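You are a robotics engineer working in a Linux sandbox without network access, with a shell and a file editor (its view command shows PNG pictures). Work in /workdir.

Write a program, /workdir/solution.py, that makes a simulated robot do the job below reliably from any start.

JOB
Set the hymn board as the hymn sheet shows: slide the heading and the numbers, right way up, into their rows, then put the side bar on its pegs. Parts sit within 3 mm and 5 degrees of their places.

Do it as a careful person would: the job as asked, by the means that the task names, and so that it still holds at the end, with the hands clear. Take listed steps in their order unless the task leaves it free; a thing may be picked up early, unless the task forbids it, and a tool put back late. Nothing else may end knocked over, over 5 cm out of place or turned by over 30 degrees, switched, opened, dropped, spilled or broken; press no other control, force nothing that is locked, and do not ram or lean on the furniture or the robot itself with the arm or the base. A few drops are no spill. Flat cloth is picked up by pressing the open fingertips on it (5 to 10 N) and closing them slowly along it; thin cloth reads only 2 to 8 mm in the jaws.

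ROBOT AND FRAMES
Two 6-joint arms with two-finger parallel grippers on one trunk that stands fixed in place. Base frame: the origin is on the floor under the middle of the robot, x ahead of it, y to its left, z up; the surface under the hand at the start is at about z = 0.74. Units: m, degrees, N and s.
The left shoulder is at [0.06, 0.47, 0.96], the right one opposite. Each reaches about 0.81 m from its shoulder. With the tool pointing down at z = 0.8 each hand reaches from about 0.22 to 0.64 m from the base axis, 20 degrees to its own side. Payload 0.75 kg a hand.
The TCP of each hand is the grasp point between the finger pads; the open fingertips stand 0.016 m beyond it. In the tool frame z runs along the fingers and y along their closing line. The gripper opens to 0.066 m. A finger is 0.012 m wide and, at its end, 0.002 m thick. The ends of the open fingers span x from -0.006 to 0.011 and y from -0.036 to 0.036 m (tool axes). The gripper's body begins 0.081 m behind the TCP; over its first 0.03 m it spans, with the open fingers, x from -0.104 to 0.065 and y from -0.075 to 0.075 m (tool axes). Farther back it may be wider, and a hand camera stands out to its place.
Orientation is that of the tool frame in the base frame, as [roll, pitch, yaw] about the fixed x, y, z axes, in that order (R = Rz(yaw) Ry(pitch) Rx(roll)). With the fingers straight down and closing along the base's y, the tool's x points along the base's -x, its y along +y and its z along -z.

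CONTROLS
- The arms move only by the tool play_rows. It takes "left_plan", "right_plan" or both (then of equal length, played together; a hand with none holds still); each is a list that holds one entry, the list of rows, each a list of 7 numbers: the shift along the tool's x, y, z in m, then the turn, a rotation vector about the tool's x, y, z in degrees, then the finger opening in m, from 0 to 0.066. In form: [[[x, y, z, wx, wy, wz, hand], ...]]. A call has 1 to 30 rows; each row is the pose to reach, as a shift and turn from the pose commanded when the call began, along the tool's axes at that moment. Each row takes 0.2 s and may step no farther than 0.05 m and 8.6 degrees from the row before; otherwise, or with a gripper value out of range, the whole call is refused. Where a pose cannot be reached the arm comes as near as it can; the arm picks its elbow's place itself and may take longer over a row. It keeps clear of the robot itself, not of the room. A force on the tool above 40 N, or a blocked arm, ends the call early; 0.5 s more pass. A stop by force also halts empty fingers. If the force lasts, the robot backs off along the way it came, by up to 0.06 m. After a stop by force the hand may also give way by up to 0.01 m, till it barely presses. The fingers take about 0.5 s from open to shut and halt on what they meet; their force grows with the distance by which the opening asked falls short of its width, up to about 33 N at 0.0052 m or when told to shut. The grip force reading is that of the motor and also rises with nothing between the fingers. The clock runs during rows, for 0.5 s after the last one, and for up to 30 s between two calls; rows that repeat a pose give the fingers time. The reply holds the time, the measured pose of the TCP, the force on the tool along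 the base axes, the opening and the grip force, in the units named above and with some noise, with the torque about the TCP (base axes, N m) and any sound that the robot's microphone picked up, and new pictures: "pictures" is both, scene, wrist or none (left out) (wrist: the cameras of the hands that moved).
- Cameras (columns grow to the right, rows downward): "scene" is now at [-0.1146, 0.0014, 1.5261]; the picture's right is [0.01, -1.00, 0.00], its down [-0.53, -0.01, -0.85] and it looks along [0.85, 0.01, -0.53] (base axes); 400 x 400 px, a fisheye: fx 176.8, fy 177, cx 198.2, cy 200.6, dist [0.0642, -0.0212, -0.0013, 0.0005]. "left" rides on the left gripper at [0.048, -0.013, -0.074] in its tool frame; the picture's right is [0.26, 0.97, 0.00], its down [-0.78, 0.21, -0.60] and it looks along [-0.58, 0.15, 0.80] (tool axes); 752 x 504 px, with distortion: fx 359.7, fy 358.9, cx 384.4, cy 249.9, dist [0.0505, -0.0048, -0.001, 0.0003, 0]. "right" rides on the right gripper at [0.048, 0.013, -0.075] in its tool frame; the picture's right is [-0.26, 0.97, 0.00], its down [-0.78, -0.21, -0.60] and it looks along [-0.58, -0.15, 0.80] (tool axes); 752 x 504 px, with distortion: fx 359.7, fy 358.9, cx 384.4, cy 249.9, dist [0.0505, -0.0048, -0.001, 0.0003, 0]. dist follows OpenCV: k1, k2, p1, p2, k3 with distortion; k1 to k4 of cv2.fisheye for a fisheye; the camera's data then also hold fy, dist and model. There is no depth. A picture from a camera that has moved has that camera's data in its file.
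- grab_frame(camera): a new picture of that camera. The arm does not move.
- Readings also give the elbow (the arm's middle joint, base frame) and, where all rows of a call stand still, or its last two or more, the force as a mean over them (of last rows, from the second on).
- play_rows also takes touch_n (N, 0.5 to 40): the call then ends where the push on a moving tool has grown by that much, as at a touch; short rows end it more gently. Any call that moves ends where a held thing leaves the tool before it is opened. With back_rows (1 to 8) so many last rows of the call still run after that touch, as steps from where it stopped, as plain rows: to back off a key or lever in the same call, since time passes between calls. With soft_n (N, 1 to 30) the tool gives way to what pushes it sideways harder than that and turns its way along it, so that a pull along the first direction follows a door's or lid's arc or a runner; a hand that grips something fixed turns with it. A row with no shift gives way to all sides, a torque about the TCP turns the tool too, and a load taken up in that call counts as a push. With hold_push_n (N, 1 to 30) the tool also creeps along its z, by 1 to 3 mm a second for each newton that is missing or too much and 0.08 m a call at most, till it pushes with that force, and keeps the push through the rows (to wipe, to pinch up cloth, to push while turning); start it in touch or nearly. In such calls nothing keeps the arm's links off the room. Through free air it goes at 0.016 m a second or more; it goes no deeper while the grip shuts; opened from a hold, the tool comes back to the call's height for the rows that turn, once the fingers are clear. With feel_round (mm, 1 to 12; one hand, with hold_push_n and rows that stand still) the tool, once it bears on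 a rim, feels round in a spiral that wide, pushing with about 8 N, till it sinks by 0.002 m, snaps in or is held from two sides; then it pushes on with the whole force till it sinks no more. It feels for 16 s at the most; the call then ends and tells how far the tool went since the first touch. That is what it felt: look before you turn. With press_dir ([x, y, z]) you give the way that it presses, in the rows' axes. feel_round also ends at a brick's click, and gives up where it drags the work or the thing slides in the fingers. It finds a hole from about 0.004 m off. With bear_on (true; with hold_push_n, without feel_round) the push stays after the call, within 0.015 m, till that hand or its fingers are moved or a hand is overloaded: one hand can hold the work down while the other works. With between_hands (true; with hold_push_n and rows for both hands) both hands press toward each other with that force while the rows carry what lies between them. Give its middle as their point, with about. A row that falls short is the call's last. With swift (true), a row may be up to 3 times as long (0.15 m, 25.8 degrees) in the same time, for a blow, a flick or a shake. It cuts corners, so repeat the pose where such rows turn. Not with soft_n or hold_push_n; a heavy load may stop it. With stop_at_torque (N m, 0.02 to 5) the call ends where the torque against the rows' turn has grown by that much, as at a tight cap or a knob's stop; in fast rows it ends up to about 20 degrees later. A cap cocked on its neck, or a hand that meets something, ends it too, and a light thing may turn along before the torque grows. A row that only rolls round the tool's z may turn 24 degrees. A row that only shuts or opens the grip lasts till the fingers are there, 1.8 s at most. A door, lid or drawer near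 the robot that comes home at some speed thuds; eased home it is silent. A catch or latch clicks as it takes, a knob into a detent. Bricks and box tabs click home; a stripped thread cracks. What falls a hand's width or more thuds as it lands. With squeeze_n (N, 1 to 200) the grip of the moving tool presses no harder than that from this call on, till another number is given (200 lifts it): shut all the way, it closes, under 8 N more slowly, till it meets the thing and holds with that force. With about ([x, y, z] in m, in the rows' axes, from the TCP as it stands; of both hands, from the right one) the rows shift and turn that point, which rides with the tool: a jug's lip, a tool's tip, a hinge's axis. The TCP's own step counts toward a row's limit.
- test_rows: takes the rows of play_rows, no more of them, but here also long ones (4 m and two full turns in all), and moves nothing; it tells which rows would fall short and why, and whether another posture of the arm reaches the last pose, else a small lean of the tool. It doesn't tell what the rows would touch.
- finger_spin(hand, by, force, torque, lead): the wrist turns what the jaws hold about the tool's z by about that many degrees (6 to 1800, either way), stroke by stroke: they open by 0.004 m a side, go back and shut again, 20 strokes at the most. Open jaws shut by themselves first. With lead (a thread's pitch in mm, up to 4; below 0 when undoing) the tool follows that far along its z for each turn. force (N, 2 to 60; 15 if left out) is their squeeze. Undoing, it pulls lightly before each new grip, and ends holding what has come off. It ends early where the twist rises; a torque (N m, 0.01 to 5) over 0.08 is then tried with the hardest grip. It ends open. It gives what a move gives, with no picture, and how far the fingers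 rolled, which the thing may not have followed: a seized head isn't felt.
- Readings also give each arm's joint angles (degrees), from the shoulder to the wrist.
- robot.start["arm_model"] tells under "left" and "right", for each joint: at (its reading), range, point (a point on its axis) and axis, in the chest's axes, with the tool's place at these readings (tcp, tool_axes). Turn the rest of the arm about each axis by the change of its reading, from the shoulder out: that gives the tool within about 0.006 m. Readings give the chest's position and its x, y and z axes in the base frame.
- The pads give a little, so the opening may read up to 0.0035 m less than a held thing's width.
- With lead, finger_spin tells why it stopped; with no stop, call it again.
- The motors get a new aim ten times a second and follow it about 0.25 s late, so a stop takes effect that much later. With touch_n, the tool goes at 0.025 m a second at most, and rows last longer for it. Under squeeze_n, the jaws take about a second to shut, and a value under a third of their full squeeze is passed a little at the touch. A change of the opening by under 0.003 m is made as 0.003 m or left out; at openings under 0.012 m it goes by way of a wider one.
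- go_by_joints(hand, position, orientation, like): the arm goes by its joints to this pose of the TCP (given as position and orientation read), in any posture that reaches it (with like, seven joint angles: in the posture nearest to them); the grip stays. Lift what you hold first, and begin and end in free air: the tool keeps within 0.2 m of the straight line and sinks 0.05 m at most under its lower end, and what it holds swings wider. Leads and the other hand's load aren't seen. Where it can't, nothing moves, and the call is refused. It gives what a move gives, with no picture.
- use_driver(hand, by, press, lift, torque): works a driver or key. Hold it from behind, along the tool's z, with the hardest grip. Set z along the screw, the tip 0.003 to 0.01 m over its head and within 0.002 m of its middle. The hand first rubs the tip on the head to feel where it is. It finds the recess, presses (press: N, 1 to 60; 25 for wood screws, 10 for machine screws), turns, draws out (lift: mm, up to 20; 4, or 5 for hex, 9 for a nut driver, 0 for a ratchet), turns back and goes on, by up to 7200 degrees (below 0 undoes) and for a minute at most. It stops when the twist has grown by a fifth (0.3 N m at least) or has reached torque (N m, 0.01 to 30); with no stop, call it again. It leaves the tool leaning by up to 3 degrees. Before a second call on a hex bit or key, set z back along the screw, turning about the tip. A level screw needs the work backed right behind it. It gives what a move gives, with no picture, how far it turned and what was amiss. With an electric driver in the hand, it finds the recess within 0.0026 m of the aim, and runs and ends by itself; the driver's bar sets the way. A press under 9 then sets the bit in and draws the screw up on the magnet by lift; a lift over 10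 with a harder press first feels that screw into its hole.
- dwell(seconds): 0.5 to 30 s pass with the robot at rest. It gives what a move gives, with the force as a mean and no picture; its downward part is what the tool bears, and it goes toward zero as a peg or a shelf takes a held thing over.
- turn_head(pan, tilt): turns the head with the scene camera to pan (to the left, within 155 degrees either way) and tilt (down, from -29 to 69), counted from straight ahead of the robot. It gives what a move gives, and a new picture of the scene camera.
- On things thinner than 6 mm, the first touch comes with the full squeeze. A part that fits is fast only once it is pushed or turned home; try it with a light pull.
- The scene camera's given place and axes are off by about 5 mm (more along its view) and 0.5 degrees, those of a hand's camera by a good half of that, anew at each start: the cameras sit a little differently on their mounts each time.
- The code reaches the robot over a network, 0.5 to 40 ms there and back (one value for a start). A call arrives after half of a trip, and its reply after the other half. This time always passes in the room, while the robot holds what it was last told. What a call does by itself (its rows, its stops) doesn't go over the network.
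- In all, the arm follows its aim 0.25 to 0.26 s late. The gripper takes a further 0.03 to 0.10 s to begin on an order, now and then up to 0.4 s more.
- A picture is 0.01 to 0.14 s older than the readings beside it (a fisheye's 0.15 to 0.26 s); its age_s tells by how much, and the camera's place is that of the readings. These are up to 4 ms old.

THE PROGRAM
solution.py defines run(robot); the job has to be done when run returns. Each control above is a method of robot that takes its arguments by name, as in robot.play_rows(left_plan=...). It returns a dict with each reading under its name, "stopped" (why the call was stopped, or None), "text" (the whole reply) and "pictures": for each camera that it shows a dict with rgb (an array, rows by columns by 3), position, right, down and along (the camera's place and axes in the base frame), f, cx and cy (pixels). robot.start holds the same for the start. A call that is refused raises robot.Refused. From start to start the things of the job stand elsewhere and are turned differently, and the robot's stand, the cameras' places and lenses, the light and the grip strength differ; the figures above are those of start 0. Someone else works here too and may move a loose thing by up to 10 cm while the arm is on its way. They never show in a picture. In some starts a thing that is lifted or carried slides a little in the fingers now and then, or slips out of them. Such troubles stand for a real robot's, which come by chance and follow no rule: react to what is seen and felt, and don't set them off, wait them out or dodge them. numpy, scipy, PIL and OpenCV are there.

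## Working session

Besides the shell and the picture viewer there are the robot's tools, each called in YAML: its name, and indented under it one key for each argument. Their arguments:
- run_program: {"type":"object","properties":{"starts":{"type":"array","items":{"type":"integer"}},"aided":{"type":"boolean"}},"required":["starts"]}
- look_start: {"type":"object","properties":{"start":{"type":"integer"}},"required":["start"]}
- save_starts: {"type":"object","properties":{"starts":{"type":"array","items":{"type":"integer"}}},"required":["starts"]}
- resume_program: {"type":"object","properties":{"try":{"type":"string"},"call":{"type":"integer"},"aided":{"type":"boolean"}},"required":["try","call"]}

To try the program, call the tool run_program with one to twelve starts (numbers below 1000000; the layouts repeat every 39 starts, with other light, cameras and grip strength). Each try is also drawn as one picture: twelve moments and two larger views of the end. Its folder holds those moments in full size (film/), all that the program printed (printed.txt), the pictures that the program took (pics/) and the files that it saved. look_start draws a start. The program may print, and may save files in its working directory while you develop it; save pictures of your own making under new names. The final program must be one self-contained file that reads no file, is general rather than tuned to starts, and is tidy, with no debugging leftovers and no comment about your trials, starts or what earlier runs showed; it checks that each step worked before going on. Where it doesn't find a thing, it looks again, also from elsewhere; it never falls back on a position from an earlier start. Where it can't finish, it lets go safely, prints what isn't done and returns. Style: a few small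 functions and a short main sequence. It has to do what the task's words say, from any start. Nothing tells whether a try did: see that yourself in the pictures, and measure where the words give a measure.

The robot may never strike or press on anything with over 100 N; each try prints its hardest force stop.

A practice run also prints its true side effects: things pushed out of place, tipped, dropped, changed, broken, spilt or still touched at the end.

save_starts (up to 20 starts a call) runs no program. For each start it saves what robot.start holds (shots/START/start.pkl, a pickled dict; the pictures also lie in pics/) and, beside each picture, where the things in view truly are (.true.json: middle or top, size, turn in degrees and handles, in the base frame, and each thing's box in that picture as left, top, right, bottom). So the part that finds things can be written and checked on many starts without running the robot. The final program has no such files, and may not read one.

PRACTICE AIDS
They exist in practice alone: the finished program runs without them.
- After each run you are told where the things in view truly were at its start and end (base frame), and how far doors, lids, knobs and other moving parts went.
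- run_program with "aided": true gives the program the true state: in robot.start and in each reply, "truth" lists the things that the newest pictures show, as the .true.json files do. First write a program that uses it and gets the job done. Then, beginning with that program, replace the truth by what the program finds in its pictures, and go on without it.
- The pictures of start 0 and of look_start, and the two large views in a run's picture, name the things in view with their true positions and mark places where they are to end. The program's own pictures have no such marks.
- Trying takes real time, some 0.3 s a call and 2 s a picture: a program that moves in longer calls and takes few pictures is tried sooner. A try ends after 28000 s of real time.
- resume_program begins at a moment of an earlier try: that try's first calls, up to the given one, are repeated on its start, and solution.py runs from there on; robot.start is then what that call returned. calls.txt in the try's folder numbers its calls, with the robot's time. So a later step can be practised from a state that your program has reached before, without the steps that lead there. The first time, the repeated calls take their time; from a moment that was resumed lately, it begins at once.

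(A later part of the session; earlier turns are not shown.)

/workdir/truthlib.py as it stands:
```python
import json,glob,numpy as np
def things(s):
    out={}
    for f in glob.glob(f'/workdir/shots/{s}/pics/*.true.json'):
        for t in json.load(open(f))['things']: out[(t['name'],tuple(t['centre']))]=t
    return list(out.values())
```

```bash
cd /workdir && cat src/g_steps.py src/h_main.py dev.py build.sh
```

```text
# ---------------------------------------------------------------- steps

def on_board(scene, part):
    return inv(scene.board) @ part.pose


def over_board(scene, part):
    return np.all(np.abs(on_board(scene, part)[:2, 3]) < (EDGE + 15, 180))


def right_edge(scene, card):
    return on_board(scene, card)[0, 3] + card.shape.size[0] / 2


def observe(scene, arm, part=None, need_board=True):
    """Measures the part, and the board if the hand is over it, in one picture."""
    shot, loose = arm.look(), part and arm.asked > 0
    remember(scene, part)
    if np.all(np.abs(apply(inv(scene.board), arm.pose[:3, 3])[:2]) < (190, 210)):
        fit = fit_round(shot, scene.model, scene.board, CLOSE, 10, 0.65, [(part.shape, part.pose)] if part else [])
        note("  board", fit.share, fit.count, fit.pose, untwist(inv(scene.board) @ fit.pose))
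        if fit.share > 0.45 and fit.count > (25 if need_board else 60):
            if loose:
                part.pose = fit.pose @ on_board(scene, part)
            scene.board = fit.pose
        elif need_board:
            raise Trouble("the board is not where it was")
    if part:
        fit, outline = part.fit(shot, part.pose, NEAR, 10, [(scene.model, raised(scene.board, -2))])
        note("  part", outline.share, fit.share, fit.count, inv(scene.board) @ fit.pose, untwist(inv(part.pose) @ fit.pose), untwist(inv(fit.pose) @ outline.pose))
        if part.face is not None: note("  face", read_face(shot, fit.pose) @ part.face)
        free = loose and part.shape is not BAR and not over_board(scene, part)
        if free and outline.share > (part.learnt if fit.share > 0.55 else 0.7):
            fit = outline
        if fit.share < 0.55 or (loose and not part.shows_at(shot, fit.pose)):
            raise Trouble("a part is not where it was")
        part.pose = fit.pose
        if fit is outline:
            part.learnt = outline.share
            part.learn(shot)


def check_hold(scene, arm, part, hold, need_board=False):
    """Measures how the part sits in the fingers now."""
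    part.pose = arm.pose @ inv(hold)
    observe(scene, arm, part, need_board)
    return inv(part.pose) @ arm.pose


def make_room(arm, bar, grip):
    """Lowers the open fingers to the bar; if something beside it pushes one of them onto it, draws it away."""
    arm.slide(raised(bar.pose @ grip.hold, 1))
    aside, _, above = (inv(bar.pose) @ arm.pose @ inv(grip.hold))[:3, 3]
    note("  room", aside, above)
    if above > 5 and abs(aside) > 3:
        arm.slide(bar.pose @ shift(32 * np.sign(aside)) @ grip.hold)
        raise Trouble("the side bar had to be drawn clear")


def take(scene, arm, part, grip):
    """Looks at the part from close by and closes the fingers on it; gives the tool's pose in the part's frame."""
    arm.asked = 66
    part.leans_tried.append(grip.lean)
    scene.go(arm, raised(part.pose @ grip.hold, 32))
    observe(scene, arm, part, need_board=False)
    arm.grip(grip.width + 14)
    if part.shape is BAR and not over_board(scene, part):
        make_room(arm, part, grip)
    arm.move(raised(part.pose @ grip.hold, 1), speed=30)
    ok = arm.settle(raised(part.pose @ grip.hold, -0.3), (1.8, 1.8, 0.7), part.pose, tries=12)
    if not ok:
        arm.slide(raised(part.pose @ grip.hold, -0.3), speed=15)
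    note("  at", ok, inv(part.pose) @ arm.pose @ inv(grip.hold))
    arm.grip(0, squeeze_n={NUMBER: 8, HEADING: 20, BAR: 30}[part.shape])
    note("  shut", arm.opening, inv(part.pose) @ arm.pose @ inv(grip.hold))
    missed = abs(arm.opening - grip.width) > 4
    part.missed = grip.width if missed and part.shape is NUMBER else None
    if missed:
        raise Trouble("the fingers missed the part")
    return inv(part.pose) @ arm.pose


def let_go(arm):
    """Opens the fingers a little, lifts them clear and opens them fully."""
    if arm.asked == 0:
        arm.grip(min(arm.opening + 7, 66))
    arm.slide(raised(arm.pose, 32), speed=50)
    arm.grip(66)


def put(scene, arm, part, hold, way):
    """Brings the held part down its way; if it has not gone in, lifts it and aims anew, a little to one side."""
    points = [[0, y, 0] for y in (-PEG_SPAN, PEG_SPAN)] if part.shape is BAR else [[19 - part.shape.size[0] / 2, 0, 0]]
    look, aim, *strokes = way.poses
    aside = np.eye(4)

    def hand(pose):
        return scene.board @ aside @ pose @ dipped(hold, way)

    def off(pose, now):
        return np.abs(apply(inv(scene.board) @ now, points) - apply(pose, points)).max(0)

    scene.go(arm, hand(look))
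    for attempt in range(7):
        aside = shift(*apply(turn("z", 137.5 * attempt), [0, 0.85 * attempt ** 0.5, 0]))
        hold = check_hold(scene, arm, part, hold, need_board=True)
        if np.isinf(arm.strain(*map(hand, way.poses[1:]))):
            raise Trouble("the part has turned between the fingers")
        arm.slide(hand(raised(aim, 14)), hand(raised(aim, 1)), speed=25)
        ok = arm.settle(hand(aim), way.within, scene.board, apply(inv(dipped(hold, way)), points))
        note("  aim", ok, inv(scene.board @ aside @ aim) @ arm.pose @ inv(dipped(hold, way)))
        if np.all(off(aside @ aim, arm.pose @ inv(dipped(hold, way))) < 1.5 * np.array(way.within)):
            for pose in strokes:
                arm.slide(hand(pose), speed=12)
                note("  down", inv(scene.board @ pose) @ arm.pose @ inv(dipped(hold, way)), arm.force)
            hold = check_hold(scene, arm, part, dipped(hold, way))
            note("  miss", off(strokes[-1], part.pose))
            if np.all(off(strokes[-1], part.pose) < way.arrived):
                let_go(arm)
                return observe(scene, arm, part, need_board=False)
            arm.slide(*(scene.board @ aside @ pose @ hold for pose in way.poses[-2:0:-1]), speed=25)
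        arm.slide(scene.board @ raised(aim, 14) @ hold, hand(look), speed=40)
    raise Trouble("the part does not go in")


def carry(scene, part, way):
    """Takes the part one leg farther; if that fails while the hand still holds it, puts it back."""
    cost, arm, grip, leg = next_leg(scene, scene.board, part, way)
    note("carry", part.shape.size[0], cost, arm.name, tool_angles(grip.hold), grip.hold[:2, 3], leg.poses[-1])
    if np.isinf(cost):
        raise Trouble("no hand can bring the part to its place")
    hold, source = take(scene, arm, part, grip), arm.pose
    try:
        arm.move(raised(source, 35), speed=60)
        put(scene, arm, part, check_hold(scene, arm, part, hold), leg)
    except Trouble:
        if arm.asked == 0:
            arm.grip(0)
            part.pose = arm.pose @ inv(hold)
        if arm.asked == 0 and arm.opening > 30:
            arm.travel(raised(source, 25))
            arm.slide(source, speed=15)
            part.pose = source @ inv(hold)
        raise


def push(scene, card, row, stop):
    """Pushes a card that lies between the rails to the left, at most until its right edge is at `stop`."""
    cost, arm, hand, opening, end = best_push(scene, scene.board, row, right_edge(scene, card), stop)
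    note("push", cost, arm.name, tool_angles(hand), opening, end)
    if np.isinf(cost):
        raise Trouble("no hand can push this row")

    def fingers(x, z):
        return raised(scene.board @ pusher(x, row, opening) @ hand, z)

    scene.go(arm, fingers(right_edge(scene, card) + 4, 25))
    observe(scene, arm, card)
    start = right_edge(scene, card) + 4
    arm.grip(opening)
    arm.move(fingers(start, 6), speed=30)
    arm.settle(fingers(start, 6), (1.5, 2.5, 2.5), scene.board)
    arm.slide(fingers(start, -3.5), speed=15)
    note("  press", inv(fingers(start, 0) @ inv(hand)) @ arm.pose @ inv(hand), arm.force, arm.opening)
    arm.slide(fingers(end, -3.5), speed=30)
    note("  pushed", inv(fingers(end, 0) @ inv(hand)) @ arm.pose @ inv(hand), arm.force)
    edge = apply(inv(scene.board) @ arm.pose @ inv(hand), [opening / 2, 0, 0])[0]
    card.pose = scene.board @ shift(edge - card.shape.size[0] / 2, row, FLOOR)
    let_go(arm)
    observe(scene, arm, card)


def shift_board(scene, goal):
    """Slides the board along the table, with two fingertips set behind a rail."""
    for _ in range(6):
        if abs((goal - scene.board)[:3, 3] @ scene.board[:3, 1]) < 12:
            return
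        cost, arm, row, hook, end = best_hook(scene, goal)
        if np.isinf(cost):
            break
        note("shift", (goal - scene.board)[:3, 3], cost, arm.name, hook, end)
        scene.go(arm, raised(scene.board @ hook, 45))
        observe(scene, arm)
        arm.grip(56)
        arm.move(raised(scene.board @ hook, 14), speed=40)
        arm.slide(scene.board @ hook, speed=15)
        start = arm.pose
        arm.shove(end)
        scene.board = shift(*arm.pose[:2, 3] - start[:2, 3]) @ scene.board
        let_go(arm)
        scene.board = find_again(scene, scene.model, scene.board)
        if row in scene.filled:
            check_row(scene, row)
    if abs((goal - scene.board)[:3, 3] @ scene.board[:3, 1]) > 30:
        raise Trouble("the board does not slide")


def draw_near(scene, heading):
    """Draws the heading toward the robot, with both open fingertips set behind it."""
    def fingers(y, z):
        return levelled(heading.pose) @ shift(0, y, z) @ hand

    cost, arm, hand = best_stroke(scene, heading.pose @ shift(0, 35), heading.pose)
    note("draw", cost, arm.name, tool_angles(hand), heading.pose)
    scene.go(arm, fingers(20, 30))
    observe(scene, arm, heading, need_board=False)
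    arm.slide(fingers(36, 10), fingers(36, -3), fingers(-20, -3), speed=20)
    note("  drawn", inv(heading.pose) @ arm.pose @ inv(hand), arm.force)
    let_go(arm)
    heading.pose = find_card(scene, heading)


def free_hands(scene):
    for arm in scene.arms:
        if arm.asked < 66 or arm.pose[2, 3] < TABLE + 60:
            let_go(arm)


def look_closely(scene, part):
    """Measures a part that lies on the board from near by."""
    arm = over_board(scene, part) and scene.hover(part.pose[:3, 3], 160)
    if arm:
        observe(scene, arm, part, need_board=False)
    return True


def find_anew(scene, part):
    """Frees the hands and finds the board and the part again."""
    free_hands(scene)
    if part.shape is BAR:
        part.pose = find_bar(scene, part.pose)
    scene.board = find_again(scene, scene.model, scene.board, cover=[(part.shape, part.pose)])
    if part.shape is not BAR:
        part.pose = find_card(scene, part)
    look_closely(scene, part)


def keep_trying(scene, part, step):
    """Repeats a step until it reports success."""
    lost = part.pose is None
    for _ in range(26):
        try:
            if lost:
                find_anew(scene, part)
            lost = False
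            if step():
                return
        except Trouble as trouble:
            print("trying again:", trouble)
            note("trouble")
            lost = True
    raise Trouble(f"{'the side bar' if part.shape is BAR else 'a card'} could not be set")


def set_card(scene, card, row):
    """Lays a card between the rails of a row and pushes it in, behind those that are there."""
    cards = [*scene.filled[row][2], card] if row in scene.filled else [card]
    total = len(cards) * card.shape.size[0]

    def step():
        x, y, z, _, pitch, yaw = untwist(shift(0, -row, -FLOOR) @ on_board(scene, card))
        edge = right_edge(scene, card)
        play = 4 if edge - card.shape.size[0] < LIP_END - 10 else 1.6
        if abs(y) > play or abs(yaw) > 4 or pitch > 4 * play or not -4.5 < z < 2.2 or not HOME < x < EDGE + 6:
            if not over_board(scene, card):
                shift_board(scene, place_to_work(scene, card, row))
                if card.shape is HEADING and too_far(scene, scene.board, card, 9):
                    return draw_near(scene, card)
            carry(scene, card, way_in(card.shape, row))
        elif edge > max(52, HOME + total + 2.4):
            push(scene, card, row, max(43, HOME + total - 8))
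        else:
            scene.filled[row] = edge - total, edge, cards
            scene.model = board_shape(scene.filled.items())
            note("SET", row, edge)
            return True

    keep_trying(scene, card, step)


def check_row(scene, row):
    """Pushes the last card of a row back in, if fingers that rested on it have drawn it out."""
    start, end, (*others, card) = scene.filled[row]
    card.pose = scene.board @ shift(end - card.shape.size[0] / 2, row, FLOOR)
    scene.filled[row] = start, end - card.shape.size[0], others
    keep_trying(scene, card, lambda: look_closely(scene, card))
    set_card(scene, card, row)


def set_bar(scene):
    """Brings the board back to its first place and puts the side bar on its pegs."""
    bar = Part(BAR, None)

    def step():
        if np.all(np.abs(untwist(inv(BAR_SEAT) @ on_board(scene, bar))) < (2.5, 2.5, 2.5, 1.2, 2.5, 1.2)):
            note("SET bar", on_board(scene, bar))
            return True
        if not over_board(scene, bar):
            shift_board(scene, scene.origin)
        carry(scene, bar, way_in(BAR, None))

    keep_trying(scene, bar, step)


# ---------------------------------------------------------------- the job

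def set_hymn_board(scene):
    meet_board(scene)
    heading, numbers = collect_cards(scene)
    digits = read_sheet(scene, numbers)
    for arm in scene.arms:
        arm.fence = arm.side * heading.pose[1, 3] + 112 if arm.side * (heading.pose - scene.board)[1, 3] > 0 else np.inf
    heading_waits = heading_must_wait(scene, heading, numbers)
    if not heading_waits:
        set_card(scene, heading, ROWS[0])
    for digit, row in zip(digits, np.repeat(ROWS[1:], 3)):
        card = min(filter(digit.alike, numbers), key=lambda card: next_leg(scene, scene.board, card, way_in(NUMBER, row))[0])
        numbers.remove(card)
        set_card(scene, card, row)
    if heading_waits:
        set_card(scene, heading, ROWS[0])
    set_bar(scene)


def run(robot):
    scene = Scene(robot)
    try:
        for arm in scene.arms:
            arm.sync()
        set_hymn_board(scene)
    except Trouble as trouble:
        full = sum(end - start > HEADING.size[0] - 1 for start, end, _ in scene.filled.values())
        print(f"Not done: {len(ROWS) - full} of the {len(ROWS)} rows, and the side bar. Reason: {trouble}.")
    try:
        free_hands(scene)
        for arm in scene.arms:
            arm.travel(arm.park)
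    except Trouble as trouble:
        print("The hands are not parked:", trouble)


import pickle, os
np.set_printoptions(suppress=True, linewidth=220, precision=2)
LOG = []
SPY = []
NOTES = open('notes.txt', 'w')
_print = print


def print(*items, file=None):
    _print(*items, file=NOTES, flush=True)
    if file is None:
        _print(SPY[0].n if SPY else '', *items)


def flat(p):
    return np.r_[p[:3, 3], Rotation.from_matrix(p[:3, :3]).as_euler('xyz', degrees=True)]


def note(*items):
    def show(x):
        if isinstance(x, np.ndarray):
            return str((flat(x) if x.shape == (4, 4) else x).round(2 if x.shape != (4, 4) else 1)).replace('  ', ' ').replace('  ', ' ')
        return f'{x:.2f}' if isinstance(x, float) else str(x)
    print(f'{SPY[0].n if SPY else ""}/{sum(l["kind"] == "look" for l in LOG) - 1}', *map(show, items), file=NOTES)


class Spy:
    def __init__(self, robot):
        self.r, self.start, self.Refused, self.n = robot, robot.start, robot.Refused, 0
        SPY[:] = [self]
        if 'left' not in robot.start.get('pictures', {}) or 'right' not in robot.start['pictures']:
            self.start = dict(robot.dwell(seconds=0.5))
            self.start['pictures'] = {h: robot.grab_frame(camera=h)['pictures'][h] for h in ('left', 'right')}

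    def __getattr__(self, name):
        def call(**k):
            r = getattr(self.r, name)(**k)
            self.n += 1
            LOG.append(dict(kind='call', n=self.n, name=name, args=k, r={a: b for a, b in r.items() if a != 'pictures'}))
            if k.get('camera') == 'scene':
                LOG.append(dict(kind='look', tag='scene', h='scene', n=self.n, pic=r['pictures']['scene']))
            return r
        return call


_look = Arm.look
def look(self, tag=''):
    import sys
    s = _look(self)
    LOG.append(dict(kind='look', tag=tag or sys._getframe(1).f_code.co_name, h=self.name, q=self.q, pose=s.pose, tool=self.pose, opening=self.opening, n=self.robot.n, pic=s.lens))
    return s
Arm.look = look


def dump():
    for l in LOG:
        if l['kind'] == 'look' and 'rgb' in l['pic']:
            l['pic'] = dict(l['pic']); l['pic']['jpg'] = cv2.imencode('.jpg', l['pic'].pop('rgb'), [cv2.IMWRITE_JPEG_QUALITY, 95, cv2.IMWRITE_JPEG_SAMPLING_FACTOR, cv2.IMWRITE_JPEG_SAMPLING_FACTOR_444])[1]
    pickle.dump(LOG, open('log.pkl', 'wb'))


def trace(*items):
    LOG.append(dict(kind='trace', items=items))


def remember(scene, part):
    LOG[-1].update(board=scene.board, filled={r: v[:2] for r, v in scene.filled.items()}, part=part and dict(width=part.shape.size[0], pose=part.pose, face=part.face, marks=part.printing.marks.astype(np.float32)))


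_run = run
def run(robot):
    try:
        _run(Spy(robot))
    finally:
        dump()
#!/bin/bash
# usage: build.sh [extra files]
cd /workdir; cat src/[a-z]_*.py "$@" > solution.py; cat src/[a-z]_*.py > lib.py; python3 -c "import ast;ast.parse(open('solution.py').read())"
```

```bash
cd /workdir && cat lg.sh && ls runs | tail -15 && W=200 ./lg.sh 37_80 "shift|find|SET|carry|trying|miss|board \[" 0 5000 | tail -70
```

```text
#!/bin/bash
# lg.sh RUN_START [regex] [from] [to]
f=$(ls -d runs/0*${1%_*}_start${1#*_})/notes.txt; [ -f $f ] || f=${f%notes.txt}printed.txt
grep -v -E "calib|solve| card |face " $f | grep -E "${2:-.}" | awk -v a=${3:-0} -v b=${4:-99999} '{n=$1+0; if(n>0)c=n; if(c>=a&&c<=b)print}' | sed -e 's/  */ /g; s/\[ /[/g; s/ \]/]/g; s/\. / /g; s/\.\]/]/g' | cut -c1-${W:-125}
036_start97
036_start98
036_start99
037_start109
037_start110
037_start111
037_start112
037_start113
037_start114
037_start115
037_start116
037_start143
037_start145
037_start80
037_start87
760/181 carry 49.00 inf left [90 -20 -0] [-0 -21.67] [84.5 -21.2 8 0 0 0]
trying again: no hand can bring the part to its place
763/182 find [561.7 333.9 740.4 0 0 -104.4] 0.99 340 [561.4 334 740.1 0.2 -0.2 -104.4]
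766/183 find [523.6 -63.5 740 0 0 -82] 0.77 1366 [523.8 -63.2 739.7 -0.1 -0.3 -82]
766/183 carry 49.00 inf left [90 -20 -0] [-0 -21.67] [84.5 -21.2 8 0 0 0]
trying again: no hand can bring the part to its place
769/184 find [561.4 334 740.1 0 0 -104.4] 0.99 348 [561.7 334 740.4 0.3 -0.5 -104.4]
772/185 find [523.8 -63.2 740 0 0 -82] 0.77 1370 [523.5 -63.3 739.8 -0.1 -0.3 -82]
772/185 carry 49.00 inf left [90 -20 -0] [-0 -21.67] [84.5 -21.2 8 0 0 0]
trying again: no hand can bring the part to its place
775/186 find [561.7 334 740.4 0 0 -104.4] 0.99 347 [561.7 333.8 740.3 0.3 -0.5 -104.5]
778/187 find [523.5 -63.3 740 0 0 -82] 0.78 1382 [523.6 -63.1 739.6 -0.1 -0.2 -82]
778/187 carry 49.00 inf left [90 -20 -0] [-0 -21.67] [84.5 -21.2 8 0 0 0]
trying again: no hand can bring the part to its place
781/188 find [561.7 333.8 740.3 0 0 -104.5] 0.99 347 [561.9 333.8 740.1 0.2 -0.2 -104.5]
784/189 find [523.6 -63.1 740 0 0 -82] 0.76 1342 [523.3 -63.1 739.9 -0.1 -0.3 -82]
784/189 carry 49.00 inf left [90 -20 -0] [-0 -21.67] [84.5 -21.2 8 0 0 0]
trying again: no hand can bring the part to its place
787/190 find [561.9 333.8 740.1 0 0 -104.5] 1.00 342 [561.5 334 740.4 0.3 -0.4 -104.4]
790/191 find [523.3 -63.1 740 0 0 -82] 0.78 1404 [523.7 -63 739.7 -0.1 -0.2 -82]
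790/191 carry 49.00 inf left [90 -20 -0] [-0 -21.67] [84.5 -21.2 8 0 0 0]
trying again: no hand can bring the part to its place
793/192 find [561.5 334 740.4 0 0 -104.4] 0.99 346 [561.6 333.9 740.2 0.3 -0.4 -104.4]
796/193 find [523.7 -63 740 0 0 -82] 0.75 1327 [523.4 -63.3 739.7 -0.1 -0.2 -82]
796/193 carry 49.00 inf left [90 -20 -0] [-0 -21.67] [84.5 -21.2 8 0 0 0]
trying again: no hand can bring the part to its place
799/194 find [561.6 333.9 740.2 0 0 -104.4] 0.99 341 [561.5 333.9 740.4 0.5 -0.4 -104.4]
802/195 find [523.4 -63.3 740 0 0 -82] 0.76 1340 [523.6 -63.3 739.7 -0.1 -0.2 -82]
802/195 carry 49.00 inf left [90 -20 -0] [-0 -21.67] [84.5 -21.2 8 0 0 0]
trying again: no hand can bring the part to its place
805/196 find [561.5 333.9 740.4 0 0 -104.4] 0.99 340 [561.7 333.8 740.5 -0.4 0.4 75.6]
808/197 find [523.6 -63.3 740 0 0 -82] 0.74 1314 [523.7 -63.5 739.7 -0.1 -0.3 -82]
808/197 carry 49.00 inf left [90 -20 -0] [-0 -21.67] [84.5 -21.2 8 0 0 0]
trying again: no hand can bring the part to its place
811/198 find [561.7 333.8 740.5 0 0 -104.4] 0.99 337 [561.8 333.9 740.4 0.2 -0.6 -104.4]
814/199 find [523.7 -63.5 740 0 0 -82] 0.77 1375 [523.4 -63.3 739.7 -0.1 -0.3 -82]
814/199 carry 49.00 inf left [90 -20 -0] [-0 -21.67] [84.5 -21.2 8 0 0 0]
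trying again: no hand can bring the part to its place
817/200 find [561.8 333.9 740.4 0 0 -104.4] 0.99 346 [561.6 334 740.3 0.3 -0.5 -104.4]
820/201 find [523.4 -63.3 740 0 0 -82] 0.77 1353 [523.6 -63.3 739.7 -0.1 -0.3 -82]
820/201 carry 49.00 inf left [90 -20 -0] [-0 -21.67] [84.5 -21.2 8 0 0 0]
trying again: no hand can bring the part to its place
823/202 find [561.6 334 740.3 0 0 -104.4] 0.99 346 [562 333.9 740.2 0.3 -0.5 -104.4]
826/203 find [523.6 -63.3 740 0 0 -82] 0.77 1370 [523.6 -63.3 739.9 -0.1 -0.3 -82]
826/203 carry 49.00 inf left [90 -20 -0] [-0 -21.67] [84.5 -21.2 8 0 0 0]
trying again: no hand can bring the part to its place
829/204 find [562 333.9 740.2 0 0 -104.4] 0.99 353 [561.7 333.9 740.1 0.3 -0.7 -104.4]
832/205 find [523.6 -63.3 740 0 0 -82] 0.77 1360 [523.6 -63.1 739.8 -0.1 -0.2 -82]
832/205 carry 49.00 inf left [90 -20 -0] [-0 -21.67] [84.5 -21.2 8 0 0 0]
trying again: no hand can bring the part to its place
835/206 find [561.7 333.9 740.1 0 0 -104.4] 1.00 345 [561.4 333.9 740.3 0.3 -0.4 -104.4]
838/207 find [523.6 -63.1 740 0 0 -82] 0.76 1339 [524 -63.1 740 0 -0.3 -82]
838/207 carry 49.00 inf left [90 -20 -0] [-0 -21.67] [84.5 -21.2 8 0 0 0]
trying again: no hand can bring the part to its place
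841/208 find [561.4 333.9 740.3 0 0 -104.4] 0.99 339 [561.8 333.7 740.1 0.4 -0.3 -104.4]
844/209 find [524 -63.1 740 0 0 -82] 0.77 1371 [523.6 -63.5 739.6 -0.1 -0.2 -82]
844/209 carry 49.00 inf left [90 -20 -0] [-0 -21.67] [84.5 -21.2 8 0 0 0]
trying again: no hand can bring the part to its place
847/210 find [561.8 333.7 740.1 0 0 -104.4] 0.99 348 [561.2 333.9 740.2 0.4 -0.6 -104.4]
850/211 find [523.6 -63.5 740 0 0 -82] 0.73 1304 [523.6 -63.1 739.7 -0.1 -0.3 -82]
850/211 carry 49.00 inf left [90 -20 -0] [-0 -21.67] [84.5 -21.2 8 0 0 0]
trying again: no hand can bring the part to its place
853/212 find [561.2 333.9 740.2 0 0 -104.4] 1.00 345 [561.5 333.8 740.1 0.3 -0.4 -104.4]
856/213 find [523.6 -63.1 740 0 0 -82] 0.72 1267 [523.6 -63.2 739.7 -0.1 -0.3 -82]
856/213 carry 49.00 inf left [90 -20 -0] [-0 -21.67] [84.5 -21.2 8 0 0 0]
trying again: no hand can bring the part to its place
859/214 find [561.5 333.8 740.1 0 0 -104.4] 0.99 335 [561.8 333.9 740 0.3 -0.3 -104.4]
862/215 find [523.6 -63.2 740 0 0 -82] 0.75 1329 [523.7 -63 739.8 -0.1 -0.3 -82]
862/215 carry 49.00 inf left [90 -20 -0] [-0 -21.67] [84.5 -21.2 8 0 0 0]
trying again: no hand can bring the part to its place
```

```bash
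cd /workdir && W=220 ./lg.sh 37_116 "shift|find|SET|carry|trying|miss|push|lag" 0 1400 | cut -c1-220 | tail -130; cat feas3.py
```

```text
938/203 SET -21.20 56.88
938/203 shift [104.73 -0.04 0.54] 11.40 left [-8 -18.9 25.8 180 -20 90] [462.6 -1.4 765.3 180 -20 -1.7]
945/204 lag [16.93 14.63 -7.84] [-13.7 11.5 9.1]
946/204 lag [17.41 14.71 -7.82] [-15.7 6.1 16.1]
947/204 lag [-24.73 -16.18 -6.89] [-4.5 0.5 4]
951/205 find [505.6 8.3 740 0 0 -89.3] 0.82 1641 [454.6 -9.1 739.8 0.2 -0.4 -90]
954/206 SET -21.20 56.92
954/206 shift [96.09 -1.3 0.01] 11.78 left [-8 -18.9 25.8 180 -20 90] [468.7 -0.6 765.8 180 -20 -1.7]
961/207 lag [16.61 14.48 -7.63] [-15.2 13.4 10.3]
962/207 lag [17.09 14.46 -7.62] [-17.2 9.7 14.6]
963/207 lag [-22.85 -16.62 -4.96] [-11.9 9 5.3]
967/208 find [509.2 9 740 0 0 -89.9] 0.80 1609 [459.3 -7.5 740 0.3 -0.4 -90]
970/209 SET -21.20 57.14
970/209 shift [91.41 -2.99 0.05] 11.97 left [-8 -18.9 25.8 180 -20 90] [471.9 0.5 765.8 180 -20 -1.7]
977/210 lag [15.03 12.9 -7.25] [-9.2 4.7 12]
978/210 lag [15.11 13.69 -7.44] [-6.9 -5 15]
979/210 lag [-24.28 -16.91 -5.45] [-7.6 4.7 5.1]
983/211 find [514.1 9.8 740 0 0 -90.1] 0.77 1551 [460.3 -7 740 0.2 -0.3 -90]
986/212 push 0.00 right [90 -20 -0] 23 47.00
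992/213 pushed [7.4 2.7 -0.2 -0.4 -0.7 -0.8] [-11.7 -16.8 11.9]
995/214 SET -21.20 55.84
995/214 shift [89.66 -2.66 -0.28] 12.08 left [-8 -18.9 25.8 180 -20 90] [473.2 0.3 766.1 180 -20 -1.7]
1002/215 lag [16.15 13.58 -7.14] [-14.5 12.9 9.9]
1003/215 lag [16.33 13.88 -7.11] [-17.5 7.6 16.1]
1004/215 lag [-24.67 -16.32 -4.33] [-7.5 5.3 3.7]
1008/216 find [515.9 10.1 740 0 0 -89.8] 0.82 1624 [463.3 -6.6 740.5 0.2 -0.4 -90]
1011/217 SET -21.20 56.09
1011/217 shift [87.74 -3.5 -0.21] 12.17 left [-8 -18.9 25.8 180 -20 90] [474.5 0.9 766 180 -20 -1.7]
1018/218 lag [14.37 13.13 -7.43] [-14.7 13.1 9.6]
1019/218 lag [14.65 13.22 -7.2] [-6.7 -6.1 15.4]
1020/218 lag [-20.94 -15.67 -4.64] [-5.9 4.8 5]
1024/219 find [513.6 10 740 0 0 -90.1] 0.78 1533 [463.6 -6.5 740 0.2 -0.4 -90]
1027/220 SET -21.20 56.81
trying again: the board does not slide
1030/221 find [575.2 392.8 740 0 0 -105] 0.94 355 [575.2 393 739.3 -0.2 0.2 75]
1033/222 find [463.5 -6.4 740 0 0 -89.8] 0.78 1463 [463.9 -6.2 739.7 -0.2 0.3 -89.8]
1033/222 shift [86.6 -3.76 0.27] 6.30 left [-8 -78.2 26.3 180 -10 90] [442 1.7 766 180 -10 -1.7]
1040/223 lag [18.73 15.57 -4.12] [-13.1 11.1 5.7]
1041/223 lag [1.89 4.46 -4.12] [-9 6.1 4.6]
1046/224 find [517.8 -10.5 740 0 0 -89.7] 0.72 1400 [512.2 3.1 739.4 -0.4 0.5 -92.4]
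1048/225 push 0.00 right [90 -20 -0] 23 47.00
1055/226 pushed [7.1 3.1 -0.3 0.1 -0.5 -0.8] [-10.6 -18.5 11.8]
1058/227 SET -82.20 55.43
1058/227 shift [37.96 -12.87 -1.04] 8.46 right [-8 -79.9 25.8 180 -20 90] [474.7 -0.9 766.9 180 -20 -1.7]
1064/228 lag [24.44 -21.37 -7.17] [-14.4 -10.1 8.9]
1065/228 lag [-12.96 9.37 -3.01] [-1.9 2.4 8.7]
1066/228 lag [-11.94 10 -3.5] [-5 -6.8 6.3]
1070/229 find [564.4 -26.2 740 0 0 -92.5] 0.78 1546 [513.1 3.4 740.9 -0.1 0.4 -92.5]
1072/230 SET -82.20 55.36
1072/230 shift [38.1 -13.13 -0.47] 8.44 right [-8 -79.9 25.8 180 -20 90] [474.7 -0.9 766.3 180 -20 -1.7]
1078/231 lag [24.88 -21.33 -7.73] [-15.2 -11.1 9.4]
1079/231 lag [-16.16 10 -4.38] [-3.9 -1.8 3.8]
1080/231 lag [-11.93 11.89 -4.4] [5.4 6.9 -2.6]
1084/232 find [566.1 -25.3 740 0 0 -92.6] 0.80 1601 [513.8 3.3 740.3 -0 0.3 -92.5]
1086/233 SET -82.20 55.18
1086/233 shift [37.76 -12.9 0.52] 8.45 right [-8 -79.9 25.8 180 -20 90] [474.7 -0.9 765.3 180 -20 -1.7]
1092/234 lag [24.68 -20.92 -8.41] [-13.1 -9.7 10.7]
1093/234 lag [-15.48 9.52 -5.27] [-7.8 -6.3 5.4]
1094/234 lag [-14.85 12.21 -5.04] [2 0.5 3.4]
1098/235 find [567.8 -26.9 740 0 0 -92.7] 0.78 1556 [513.5 3.1 738.7 -0.1 0.3 -92.4]
1100/236 SET -82.20 55.10
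1100/236 shift [37.32 -12.73 0.4] 8.45 right [-8 -79.9 25.8 180 -20 90] [474.7 -0.9 765.4 180 -20 -1.7]
1106/237 lag [24.32 -21.98 -8.51] [-14.7 -12.5 10]
1107/237 lag [-8.76 5.82 -4.66] [0.9 10.5 11.2]
1108/237 lag [-9.17 7.97 -4.88] [-10 -9.5 5]
1112/238 find [563 -21.3 740 0 0 -92.7] 0.76 1520 [514.2 3.4 740.1 -0.1 0.4 -92.5]
1114/239 SET -82.20 55.02
1114/239 shift [37 -13.12 0.18] 8.41 right [-8 -79.9 25.8 180 -20 90] [474.7 -1 765.7 180 -20 -1.7]
1120/240 lag [23.79 -22.01 -8.18] [-14 -12.2 9]
1121/240 lag [-17.56 14.11 -4.64] [-2.1 1.2 5.9]
1122/240 lag [-11.97 8.64 -4.9] [4.7 4.9 3.1]
1126/241 find [565.8 -22.6 740 0 0 -92.6] 0.79 1596 [514.3 3.4 740.2 0 0.3 -92.3]
1128/242 SET -82.20 55.00
trying again: the board does not slide
1131/243 find [575.2 393 740 0 0 -105] 0.95 359 [575.3 392.7 739.5 0.2 -0.5 -105]
1133/244 find [513.7 2.9 740 0 0 -92.6] 0.75 1381 [514.3 2.9 739.4 -0 -0.2 -92.6]
1133/244 shift [36.22 -12.9 0.64] 8.40 right [-8 -79.9 25.8 180 -20 90] [474.7 -1 765.2 180 -20 -1.7]
1140/245 lag [25.25 -20.94 -8.02] [-13.1 -9.5 10.3]
1141/245 lag [-15.16 7.59 -5.73] [-9.5 -9 5.7]
1142/245 lag [-12.31 11.68 -5.59] [10.4 14.6 -3]
1146/246 find [565.3 -26.1 740 0 0 -92.6] 0.77 1537 [517 3.2 740.4 0 0.3 -92.3]
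1148/247 SET -82.20 55.40
1148/247 shift [34.42 -13.41 0.33] 8.30 right [-8 -79.9 25.8 180 -20 90] [474.7 -1.1 765.5 180 -20 -1.7]
1154/248 lag [23.98 -19.83 -7.63] [-15.8 -12 10.9]
1155/248 lag [-24.15 15.67 -5.4] [-0.9 0.5 4.1]
1156/248 lag [-14.12 12.21 -4.81] [10.7 8.3 5.5]
1160/249 find [567.9 -25.1 740 0 0 -92.4] 0.78 1552 [520.4 3.1 740.8 0 0.3 -92.2]
1162/250 SET -82.20 55.77
1162/250 shift [30.91 -13.34 0.45] 8.18 right [-8 -79.9 25.8 180 -20 90] [474.6 -1.2 765.4 180 -20 -1.7]
1168/251 lag [22.24 -18.97 -6.99] [-16.7 -12.9 10.8]
1169/251 lag [18.15 -16.86 -8.49] [-18.5 -11.1 13.9]
1170/251 lag [-17.88 17.66 -4.88] [-7.7 -3.8 9.2]
1174/252 find [570.7 -32.6 740 0 0 -92.1] 0.77 1460 [520.4 2.9 740.3 -0 0.2 -92.2]
1176/253 SET -82.20 55.77
1176/253 shift [30.65 -13.6 0.3] 8.15 right [-8 -79.9 25.8 180 -20 90] [474.6 -1.2 765.5 180 -20 -1.7]
1182/254 lag [21.04 -19.34 -7.24] [-15.1 -12.9 10.3]
1183/254 lag [-22.29 18.44 -5.29] [9 11.4 -3]
1184/254 lag [-8.77 7.49 -4.83] [-6.7 -13.7 4.7]
1188/255 find [561.1 -21.6 740 0 0 -92.1] 0.78 1545 [520.8 2.9 740.5 0 0.2 -92.2]
1190/256 SET -82.20 55.80
1190/256 shift [31.92 -13.81 1.14] 8.18 right [-8 -79.9 25.8 180 -20 90] [474.6 -1.2 764.7 180 -20 -1.7]
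1196/257 lag [19.92 -18.06 -8.05] [-14.4 -13.2 10.5]
1197/257 lag [18.54 -17.05 -8.78] [-12.1 2.4 15.6]
1198/257 lag [-13.72 12.98 -5.97] [-7 -2.2 8.7]
1202/258 find [568.3 -25.6 740 0 0 -92.1] 0.78 1548 [521 2.9 739.7 -0.1 0.2 -92.3]
1204/259 SET -82.20 56.01
1204/259 shift [29.91 -13.5 0.64] 8.13 right [-8 -79.9 25.8 180 -20 90] [474.6 -1.3 765.2 180 -20 -1.7]
1210/260 lag [20.37 -19.6 -7.34] [-8.5 -4 8.8]
1211/260 lag [-21.34 18.08 -5.71] [4.6 6.2 -2.7]
1212/260 lag [-7.93 5.78 -5.27] [-6 -12.3 5.1]
1216/261 find [561.8 -19.6 740 0 0 -92.1] 0.76 1531 [522.3 3.8 741.4 0.1 0.3 -92.2]
1218/262 SET -82.20 55.99
1218/262 carry 49.00 5.18 left [-90 4 -0] [0 17.46] [-15 -112.7 16.5 0 0 0]
1233/266 miss [0.2 1.58 2.03]
1237/267 carry 49.00 1.52 right [90 -20 -0] [-0 -21.67] [84.5 -21.2 8 0 0 0]
1255/271 miss [2.27 0.9 7.09]
1267/273 miss [2.36 0.84 7.21]
1282/275 miss [2.02 0.82 7.45]
1290/277 miss [2.41 0.67 7.7]
1298/279 miss [2.12 0.4 7.69]
1312/281 miss [2.32 0.75 7.26]
1332/283 miss [7.55 3.86 15.72]
trying again: the part does not go in
1343/284 find [408.1 22.2 752 0 0 -92.1] 0.95 382 [406.8 22.9 757.8 -0.1 0.1 -92.3]
1345/285 find [521.1 3.5 740 0 0 -92.2] 0.78 1011 [521.1 2.7 739.5 0.1 -0.7 -92.5]
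1347/286 carry 49.00 1.65 right [90 -12 -0] [-0 -20.32] [84.5 -21.2 8 0 0 0]
1364/290 miss [2.13 0.61 6.71]
1374/292 miss [2.29 0.76 6.91]
1387/294 miss [1.57 0.36 6.53]
1391/295 carry 49.00 1.26 right [90 -4 -0] [-0 -18.92] [84.5 -21.2 8 0 0 0]
exec(open('feas2.py').read().split('mode=sys.argv')[0])
import copy
dx=float(sys.argv[1])
for s in ([int(a) for a in sys.argv[2:]] or range(39)):
    t=time.time()
    sc=Scene(r); B,C,H,Bar=layout(s); sc.board=sc.origin=B; out=[]; sc.arms[1].fence=-H[1,3]+112
    for a in sc.arms:  # radial reach error
        d=unit(np.r_[B[:2,3]-[60,470*a.side],0]); a.base=shift(*-dx*d)
    def route(part,way):
        o=''
        for k in range(3):
            c,a,g,w=next_leg(sc,sc.board,part,way)
            if np.isinf(c): return o+'INF'
            o+=f'{a.name[0]}{lean(g.hold)}'
            if k==0: c0=c
            if w is way: return o+(f"({c0:.1f})" if c0>6.5 else '')
            part.pose=sc.board@raised(w.poses[-1],1.5)
        return o+'LOOP'
    def shiftb(goal):
        for k in range(6):
            if abs((goal-sc.board)[:3,3]@sc.board[:3,1])<12: return
            c,a,_,hook,end=best_hook(sc,goal)
            if np.isinf(c): out.append('NOHOOK%+.0f'%(goal-sc.board)[0,3]); return
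            d=(end-sc.board@hook)[:2,3]; d-=4*unit(d); sc.board=shift(*d)@sc.board; out.append(f'[{d[0]:+.0f}]')
    def card(part,row):
        for k in range(3):
            shiftb(place_to_work(sc,part,row))
            if part.shape is not HEADING or not too_far(sc,sc.board,part,9): break
            else:
                c=best_stroke(sc,part.pose@shift(0,35),part.pose@shift(0,-15))[0]; out.append('draw%.1f'%c); part.pose=part.pose@shift(0,-35)
        out.append((f'H{part.pose[0,3]:.0f}:' if part.shape is HEADING else '')+route(part,way_in(part.shape,row)))
        e=163 if part.shape is HEADING else 100
        for k in range(4):
            c,_,_,_,end=best_push(sc,sc.board,row,e,43); e=end+5
            if np.isinf(c): out.append('NOPUSH'); break
            if end==43: break
        sc.filled[row]=(0,1)
    h=Part(HEADING,H); last=heading_must_wait(sc,h,[Part(NUMBER,c[1]) for c in C])
    if not last: card(h,ROWS[0])
    for d,row in zip('147235382514',np.repeat(ROWS[1:],3)):
        cs=[c for c in C if c[0]==d]
        c=cs[0] if len(cs)==1 else min(cs,key=lambda c:next_leg(sc,sc.board,Part(NUMBER,c[1]),way_in(NUMBER,row))[0])
        C=[x for x in C if x is not c]; card(Part(NUMBER,c[1]),row)
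    if last: card(h,ROWS[0])
    shiftb(sc.origin)
    Bar=Bar@turn('z',0 if Bar[:3,0]@B[:3,0]>0 else 180); out.append('B:'+route(Part(BAR,Bar),way_in(BAR,None)))
    print(s,B[:2,3].round(),*out,round(time.time()-t),flush=True)
```

```bash
cd /workdir && W=200 ./lg.sh 37_80 "shift|find|SET|carry|trying|miss|^[0-9/]* board \[|lag" 0 720 | tail -70; cat feas2.py; cat runs/037_start80/notes.txt | grep -E "solve|board \[" | tail -4
```

```text
159/42 SET 39.80 56.51
159/42 carry 38.00 3.37 left [0 -26 -0] [-7.64 0] [-20 -112.7 16.5 0 0 0]
187/46 miss [2.02 0.04 1.87]
191/47 carry 38.00 0.00 right [90 -20 -0] [-0 -6.67] [81 -21.2 10.5 0 0 0]
208/51 miss [0.06 0.28 1.88]
221/54 SET -21.20 47.90
221/54 carry 38.00 3.35 left [90 -26 -0] [-0 -7.64] [-20 -112.7 16.5 0 0 0]
240/58 miss [1.74 2.18 3.81]
244/59 carry 38.00 0.00 right [90 -20 -0] [-0 -6.67] [81 -21.2 10.5 0 0 0]
263/63 miss [1.15 0.56 1.43]
276/66 SET -21.20 49.50
276/66 carry 38.00 1.33 right [90 -4 -0] [-0 -3.92] [81 -21.2 10.5 0 0 0]
292/70 miss [0.24 0.65 1.49]
305/73 SET -21.20 56.37
305/73 carry 38.00 3.66 left [90 -26 -0] [-0 -7.64] [-20 -112.7 16.5 0 0 0]
329/77 miss [7.13 0.85 3.06]
333/78 carry 38.00 0.00 right [90 -20 -0] [-0 -6.67] [81 -82.2 10.5 0 0 0]
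352/82 miss [0.06 0.01 1.73]
374/87 SET -82.20 48.29
374/87 carry 38.00 0.58 right [-90 -12 0] [0 5.32] [81 -82.2 10.5 0 0 0]
390/91 miss [0.46 0.55 1.46]
404/94 SET -82.20 47.20
404/94 carry 38.00 3.36 left [0 -26 -0] [-7.64 0] [-20 -112.7 16.5 0 0 0]
421/98 miss [0.87 0.49 2.11]
425/99 carry 38.00 0.00 right [90 -20 -0] [-0 -6.67] [81 -82.2 10.5 0 0 0]
441/103 miss [0.41 0.26 1.62]
454/106 SET -82.20 56.45
454/106 carry 38.00 4.14 left [90 -31 -0] [-0 -8.43] [-20 -112.7 16.5 0 0 0]
469/110 miss [2.13 1.83 4.91]
473/111 carry 38.00 0.00 right [90 -20 -0] [-0 -6.67] [81 -143.2 10.5 0 0 0]
487/115 miss [0.34 0.11 1.52]
501/118 SET -143.20 49.60
501/118 carry 38.00 3.33 left [90 -26 -0] [-0 -7.64] [-20 -112.7 16.5 0 0 0]
520/122 miss [2.3 1.94 4.11]
524/123 carry 38.00 0.00 right [90 -20 -0] [-0 -6.67] [81 -143.2 10.5 0 0 0]
538/127 miss [0.71 0.07 1.53]
552/130 SET -143.20 49.48
552/130 carry 38.00 3.33 left [90 -26 -0] [-0 -7.64] [-20 -112.7 16.5 0 0 0]
566/134 miss [2.64 1.67 4.47]
570/135 carry 38.00 0.00 right [90 -20 -0] [-0 -6.67] [81 -143.2 10.5 0 0 0]
585/139 miss [0.28 0.05 1.6]
599/142 SET -143.20 56.53
599/142 shift [-105.09 -9.49 0.3] 2.93 right [-8 -35.2 26.3 180 -10 90] [376.3 -68 766 180 -10 4.7]
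606/143 lag [-18.47 6.85 -6.97] [12.8 9.5 -1.3]
607/143 lag [2.38 0.5 -6.02] [7.7 3.1 -1.5]
611/144 find [408.8 -74.5 740 0 0 -85.4] 0.72 1218 [418.5 -71 739.5 -0.2 -0.2 -86.9]
613/145 SET -21.20 56.52
613/145 carry 114.00 0.99 right [-0 -4 -0] [42.08 0] [104 100.8 11 0 0 0]
643/149 miss [3.53 0.21 1.03]
666/154 SET 100.80 56.33
672/156 find [576.6 337.5 740 0 0 75] 0.97 363 [561.7 333.5 739.9 -0.2 1.3 75.5]
675/157 find [419.3 -71.5 740 0 0 -86.9] 0.70 1353 [419 -71 739.9 -0.1 -0.2 -86.9]
675/157 shift [101.71 6.82 0.08] 4.98 right [-8 -17.2 26.3 180 -10 90] [466.2 -60.1 766.2 180 -10 4.7]
681/158 lag [20.65 -18.24 -4.4] [-16.7 -9.1 11.2]
682/158 lag [-5.37 0.18 -4.08] [-15.9 -8.1 9.1]
683/158 lag [-5.49 5.54 -4.38] [5.9 10 0.2]
687/159 find [487.7 -74.2 740 0 0 -87] 0.70 1295 [480.9 -62 740 -0.1 -0.3 -83.6]
698/162 SET -21.20 56.33
698/162 shift [39.27 -1.67 0.21] 2.66 right [-8 -76.4 26.2 180 0 90] [447.9 -62.6 766 180 0 4.7]
704/163 lag [14.83 -13.38 -4.64] [-15 -10 7.8]
705/163 lag [14.52 -13.54 -4.59] [-16 -5.5 9.3]
706/163 lag [-7.39 2.32 -4.62] [-10.7 -2 7.4]
710/164 find [530.8 -64.6 740 0 0 -83.5] 0.79 1423 [523.5 -63.3 739.6 -0.1 -0.2 -81.9]
712/165 SET -82.20 57.26
712/165 carry 49.00 inf left [90 -20 -0] [-0 -21.67] [84.5 -21.2 8 0 0 0]
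trying again: no hand can bring the part to its place
715/166 find [561.7 333.5 740 0 0 -104.5] 1.00 341 [561.7 333.7 740.2 0.3 -0.3 -104.4]
718/167 find [523.9 -64 740 0 0 -82] 0.77 1377 [523.4 -63.2 739.8 -0.1 -0.2 -82]
718/167 carry 49.00 inf left [90 -20 -0] [-0 -21.67] [84.5 -21.2 8 0 0 0]
trying again: no hand can bring the part to its place
from lib import *
import lib,pickle,sys,time
lib.note=lambda *a:None; lib.read_face=lambda *a:None
from truthlib import things
exec(open('feas.py').read().split('def P(t)')[1].join(['def P(t)','']).split('LE=')[0]); exec('def layout'+open('feas.py').read().split('def layout')[1].split('if __name__')[0])
class R: pass
r=R(); r.start=pickle.load(open('shots/0/start.pkl','rb'))
def lean(g):
    h=np.degrees(np.arctan2(g[1,0],g[0,0])); return round(np.degrees(np.arcsin(g[2,0])))
mode=sys.argv[1]
for s in ([int(a) for a in sys.argv[2:]] or range(39)):
    t=time.time()
    sc=Scene(r); B,C,H,Bar=layout(s); sc.board=sc.origin=B; out=[]; sc.numbers=[Part(NUMBER,c[1]) for c in C]; sc.arms[1].fence=-H[1,3]+112
    def route(part,way):
        o=''
        for k in range(3):
            c,a,g,w=next_leg(sc,sc.board,part,way)
            if np.isinf(c): return o+'INF'
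            o+=f'{a.name[0]}{lean(g.hold)}'
            if part.shape is not NUMBER: o+=f'x{g.hold[0,3]:.0f}'+'s'*int(abs(g.pick-g.hold).max()>.1)+f'q{a.joints(part.pose@g.pick)[2]:.0f}/{a.joints(sc.board@w.poses[1]@dipped(g.hold,w))[2]:.0f} '
            if k==0: c0=c
            if w is way: return o+(f'({c0:.0f})' if c0>5.5 else '')
            part.pose=sc.board@raised(w.poses[-1],1.5)
        return o+'LOOP'
    def pull(part,row):
        b=place_to_work(sc,part,row); d=b[0,3]-sc.board[0,3]; sc.board=b
        if abs(d)>1: out.append(f'[{d:+.0f}]')
    if 'h' in mode:
        out.append('LAST'*crowded(sc,Part(HEADING,H),sc.numbers)); pull(Part(HEADING,H),ROWS[0]); out.append('H:'+route(Part(HEADING,H),way_in(HEADING,ROWS[0])))
        out.append('p%.1f'%best_push(sc,sc.board,ROWS[0],163,45)[0])
    if 'n' in mode:
      for d,row in zip('147235382514',np.repeat(ROWS[1:],3)):
        cs=[c for c in C if c[0]==d]
        c=cs[0] if len(cs)==1 else min(cs,key=lambda c:next_leg(sc,sc.board,Part(NUMBER,c[1]),way_in(NUMBER,row))[0])
        pull(Part(NUMBER,c[1]),row); C=[x for x in C if x is not c]; sc.numbers=[Part(NUMBER,c[1]) for c in C]; out.append(route(Part(NUMBER,c[1]),way_in(NUMBER,row)))
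    if 'b' in mode:
        sc.board=sc.origin
        Bar=Bar@turn('z',0 if Bar[:3,0]@B[:3,0]>0 else 180); out.append('B:'+route(Part(BAR,Bar),way_in(BAR,None)))
    print(s,B[:2,3].round(),*out,round(time.time()-t),flush=True)
32/10 solve [-0. 0.22 -0.36 -1.54 -1.74 -1.29 0.04 -0.14 0.01 -0.05 0.01 -0.04 -0.24 -0.04 0.13 0.11] 1.30
34/11 solve [-0. 0.24 -0.4 -1.54 -1.73 -1.25 0.03 -0.18 0.01 -0.08 -0.01 -0.04 -0.34 0.12 0.14 -0. ] 1.34
38/12 solve [-0. 0.27 -0.42 -1.5 -1.75 -1.29 0.06 -0.17 -0. -0.06 -0.01 -0.06 -0.24 -0.03 0.07 0.02] 1.40
38/12 board [520.7 -64.2 740. 0. 0. -85.3] [-16.6 -8.9 0. 0. 0. 1.2]
```

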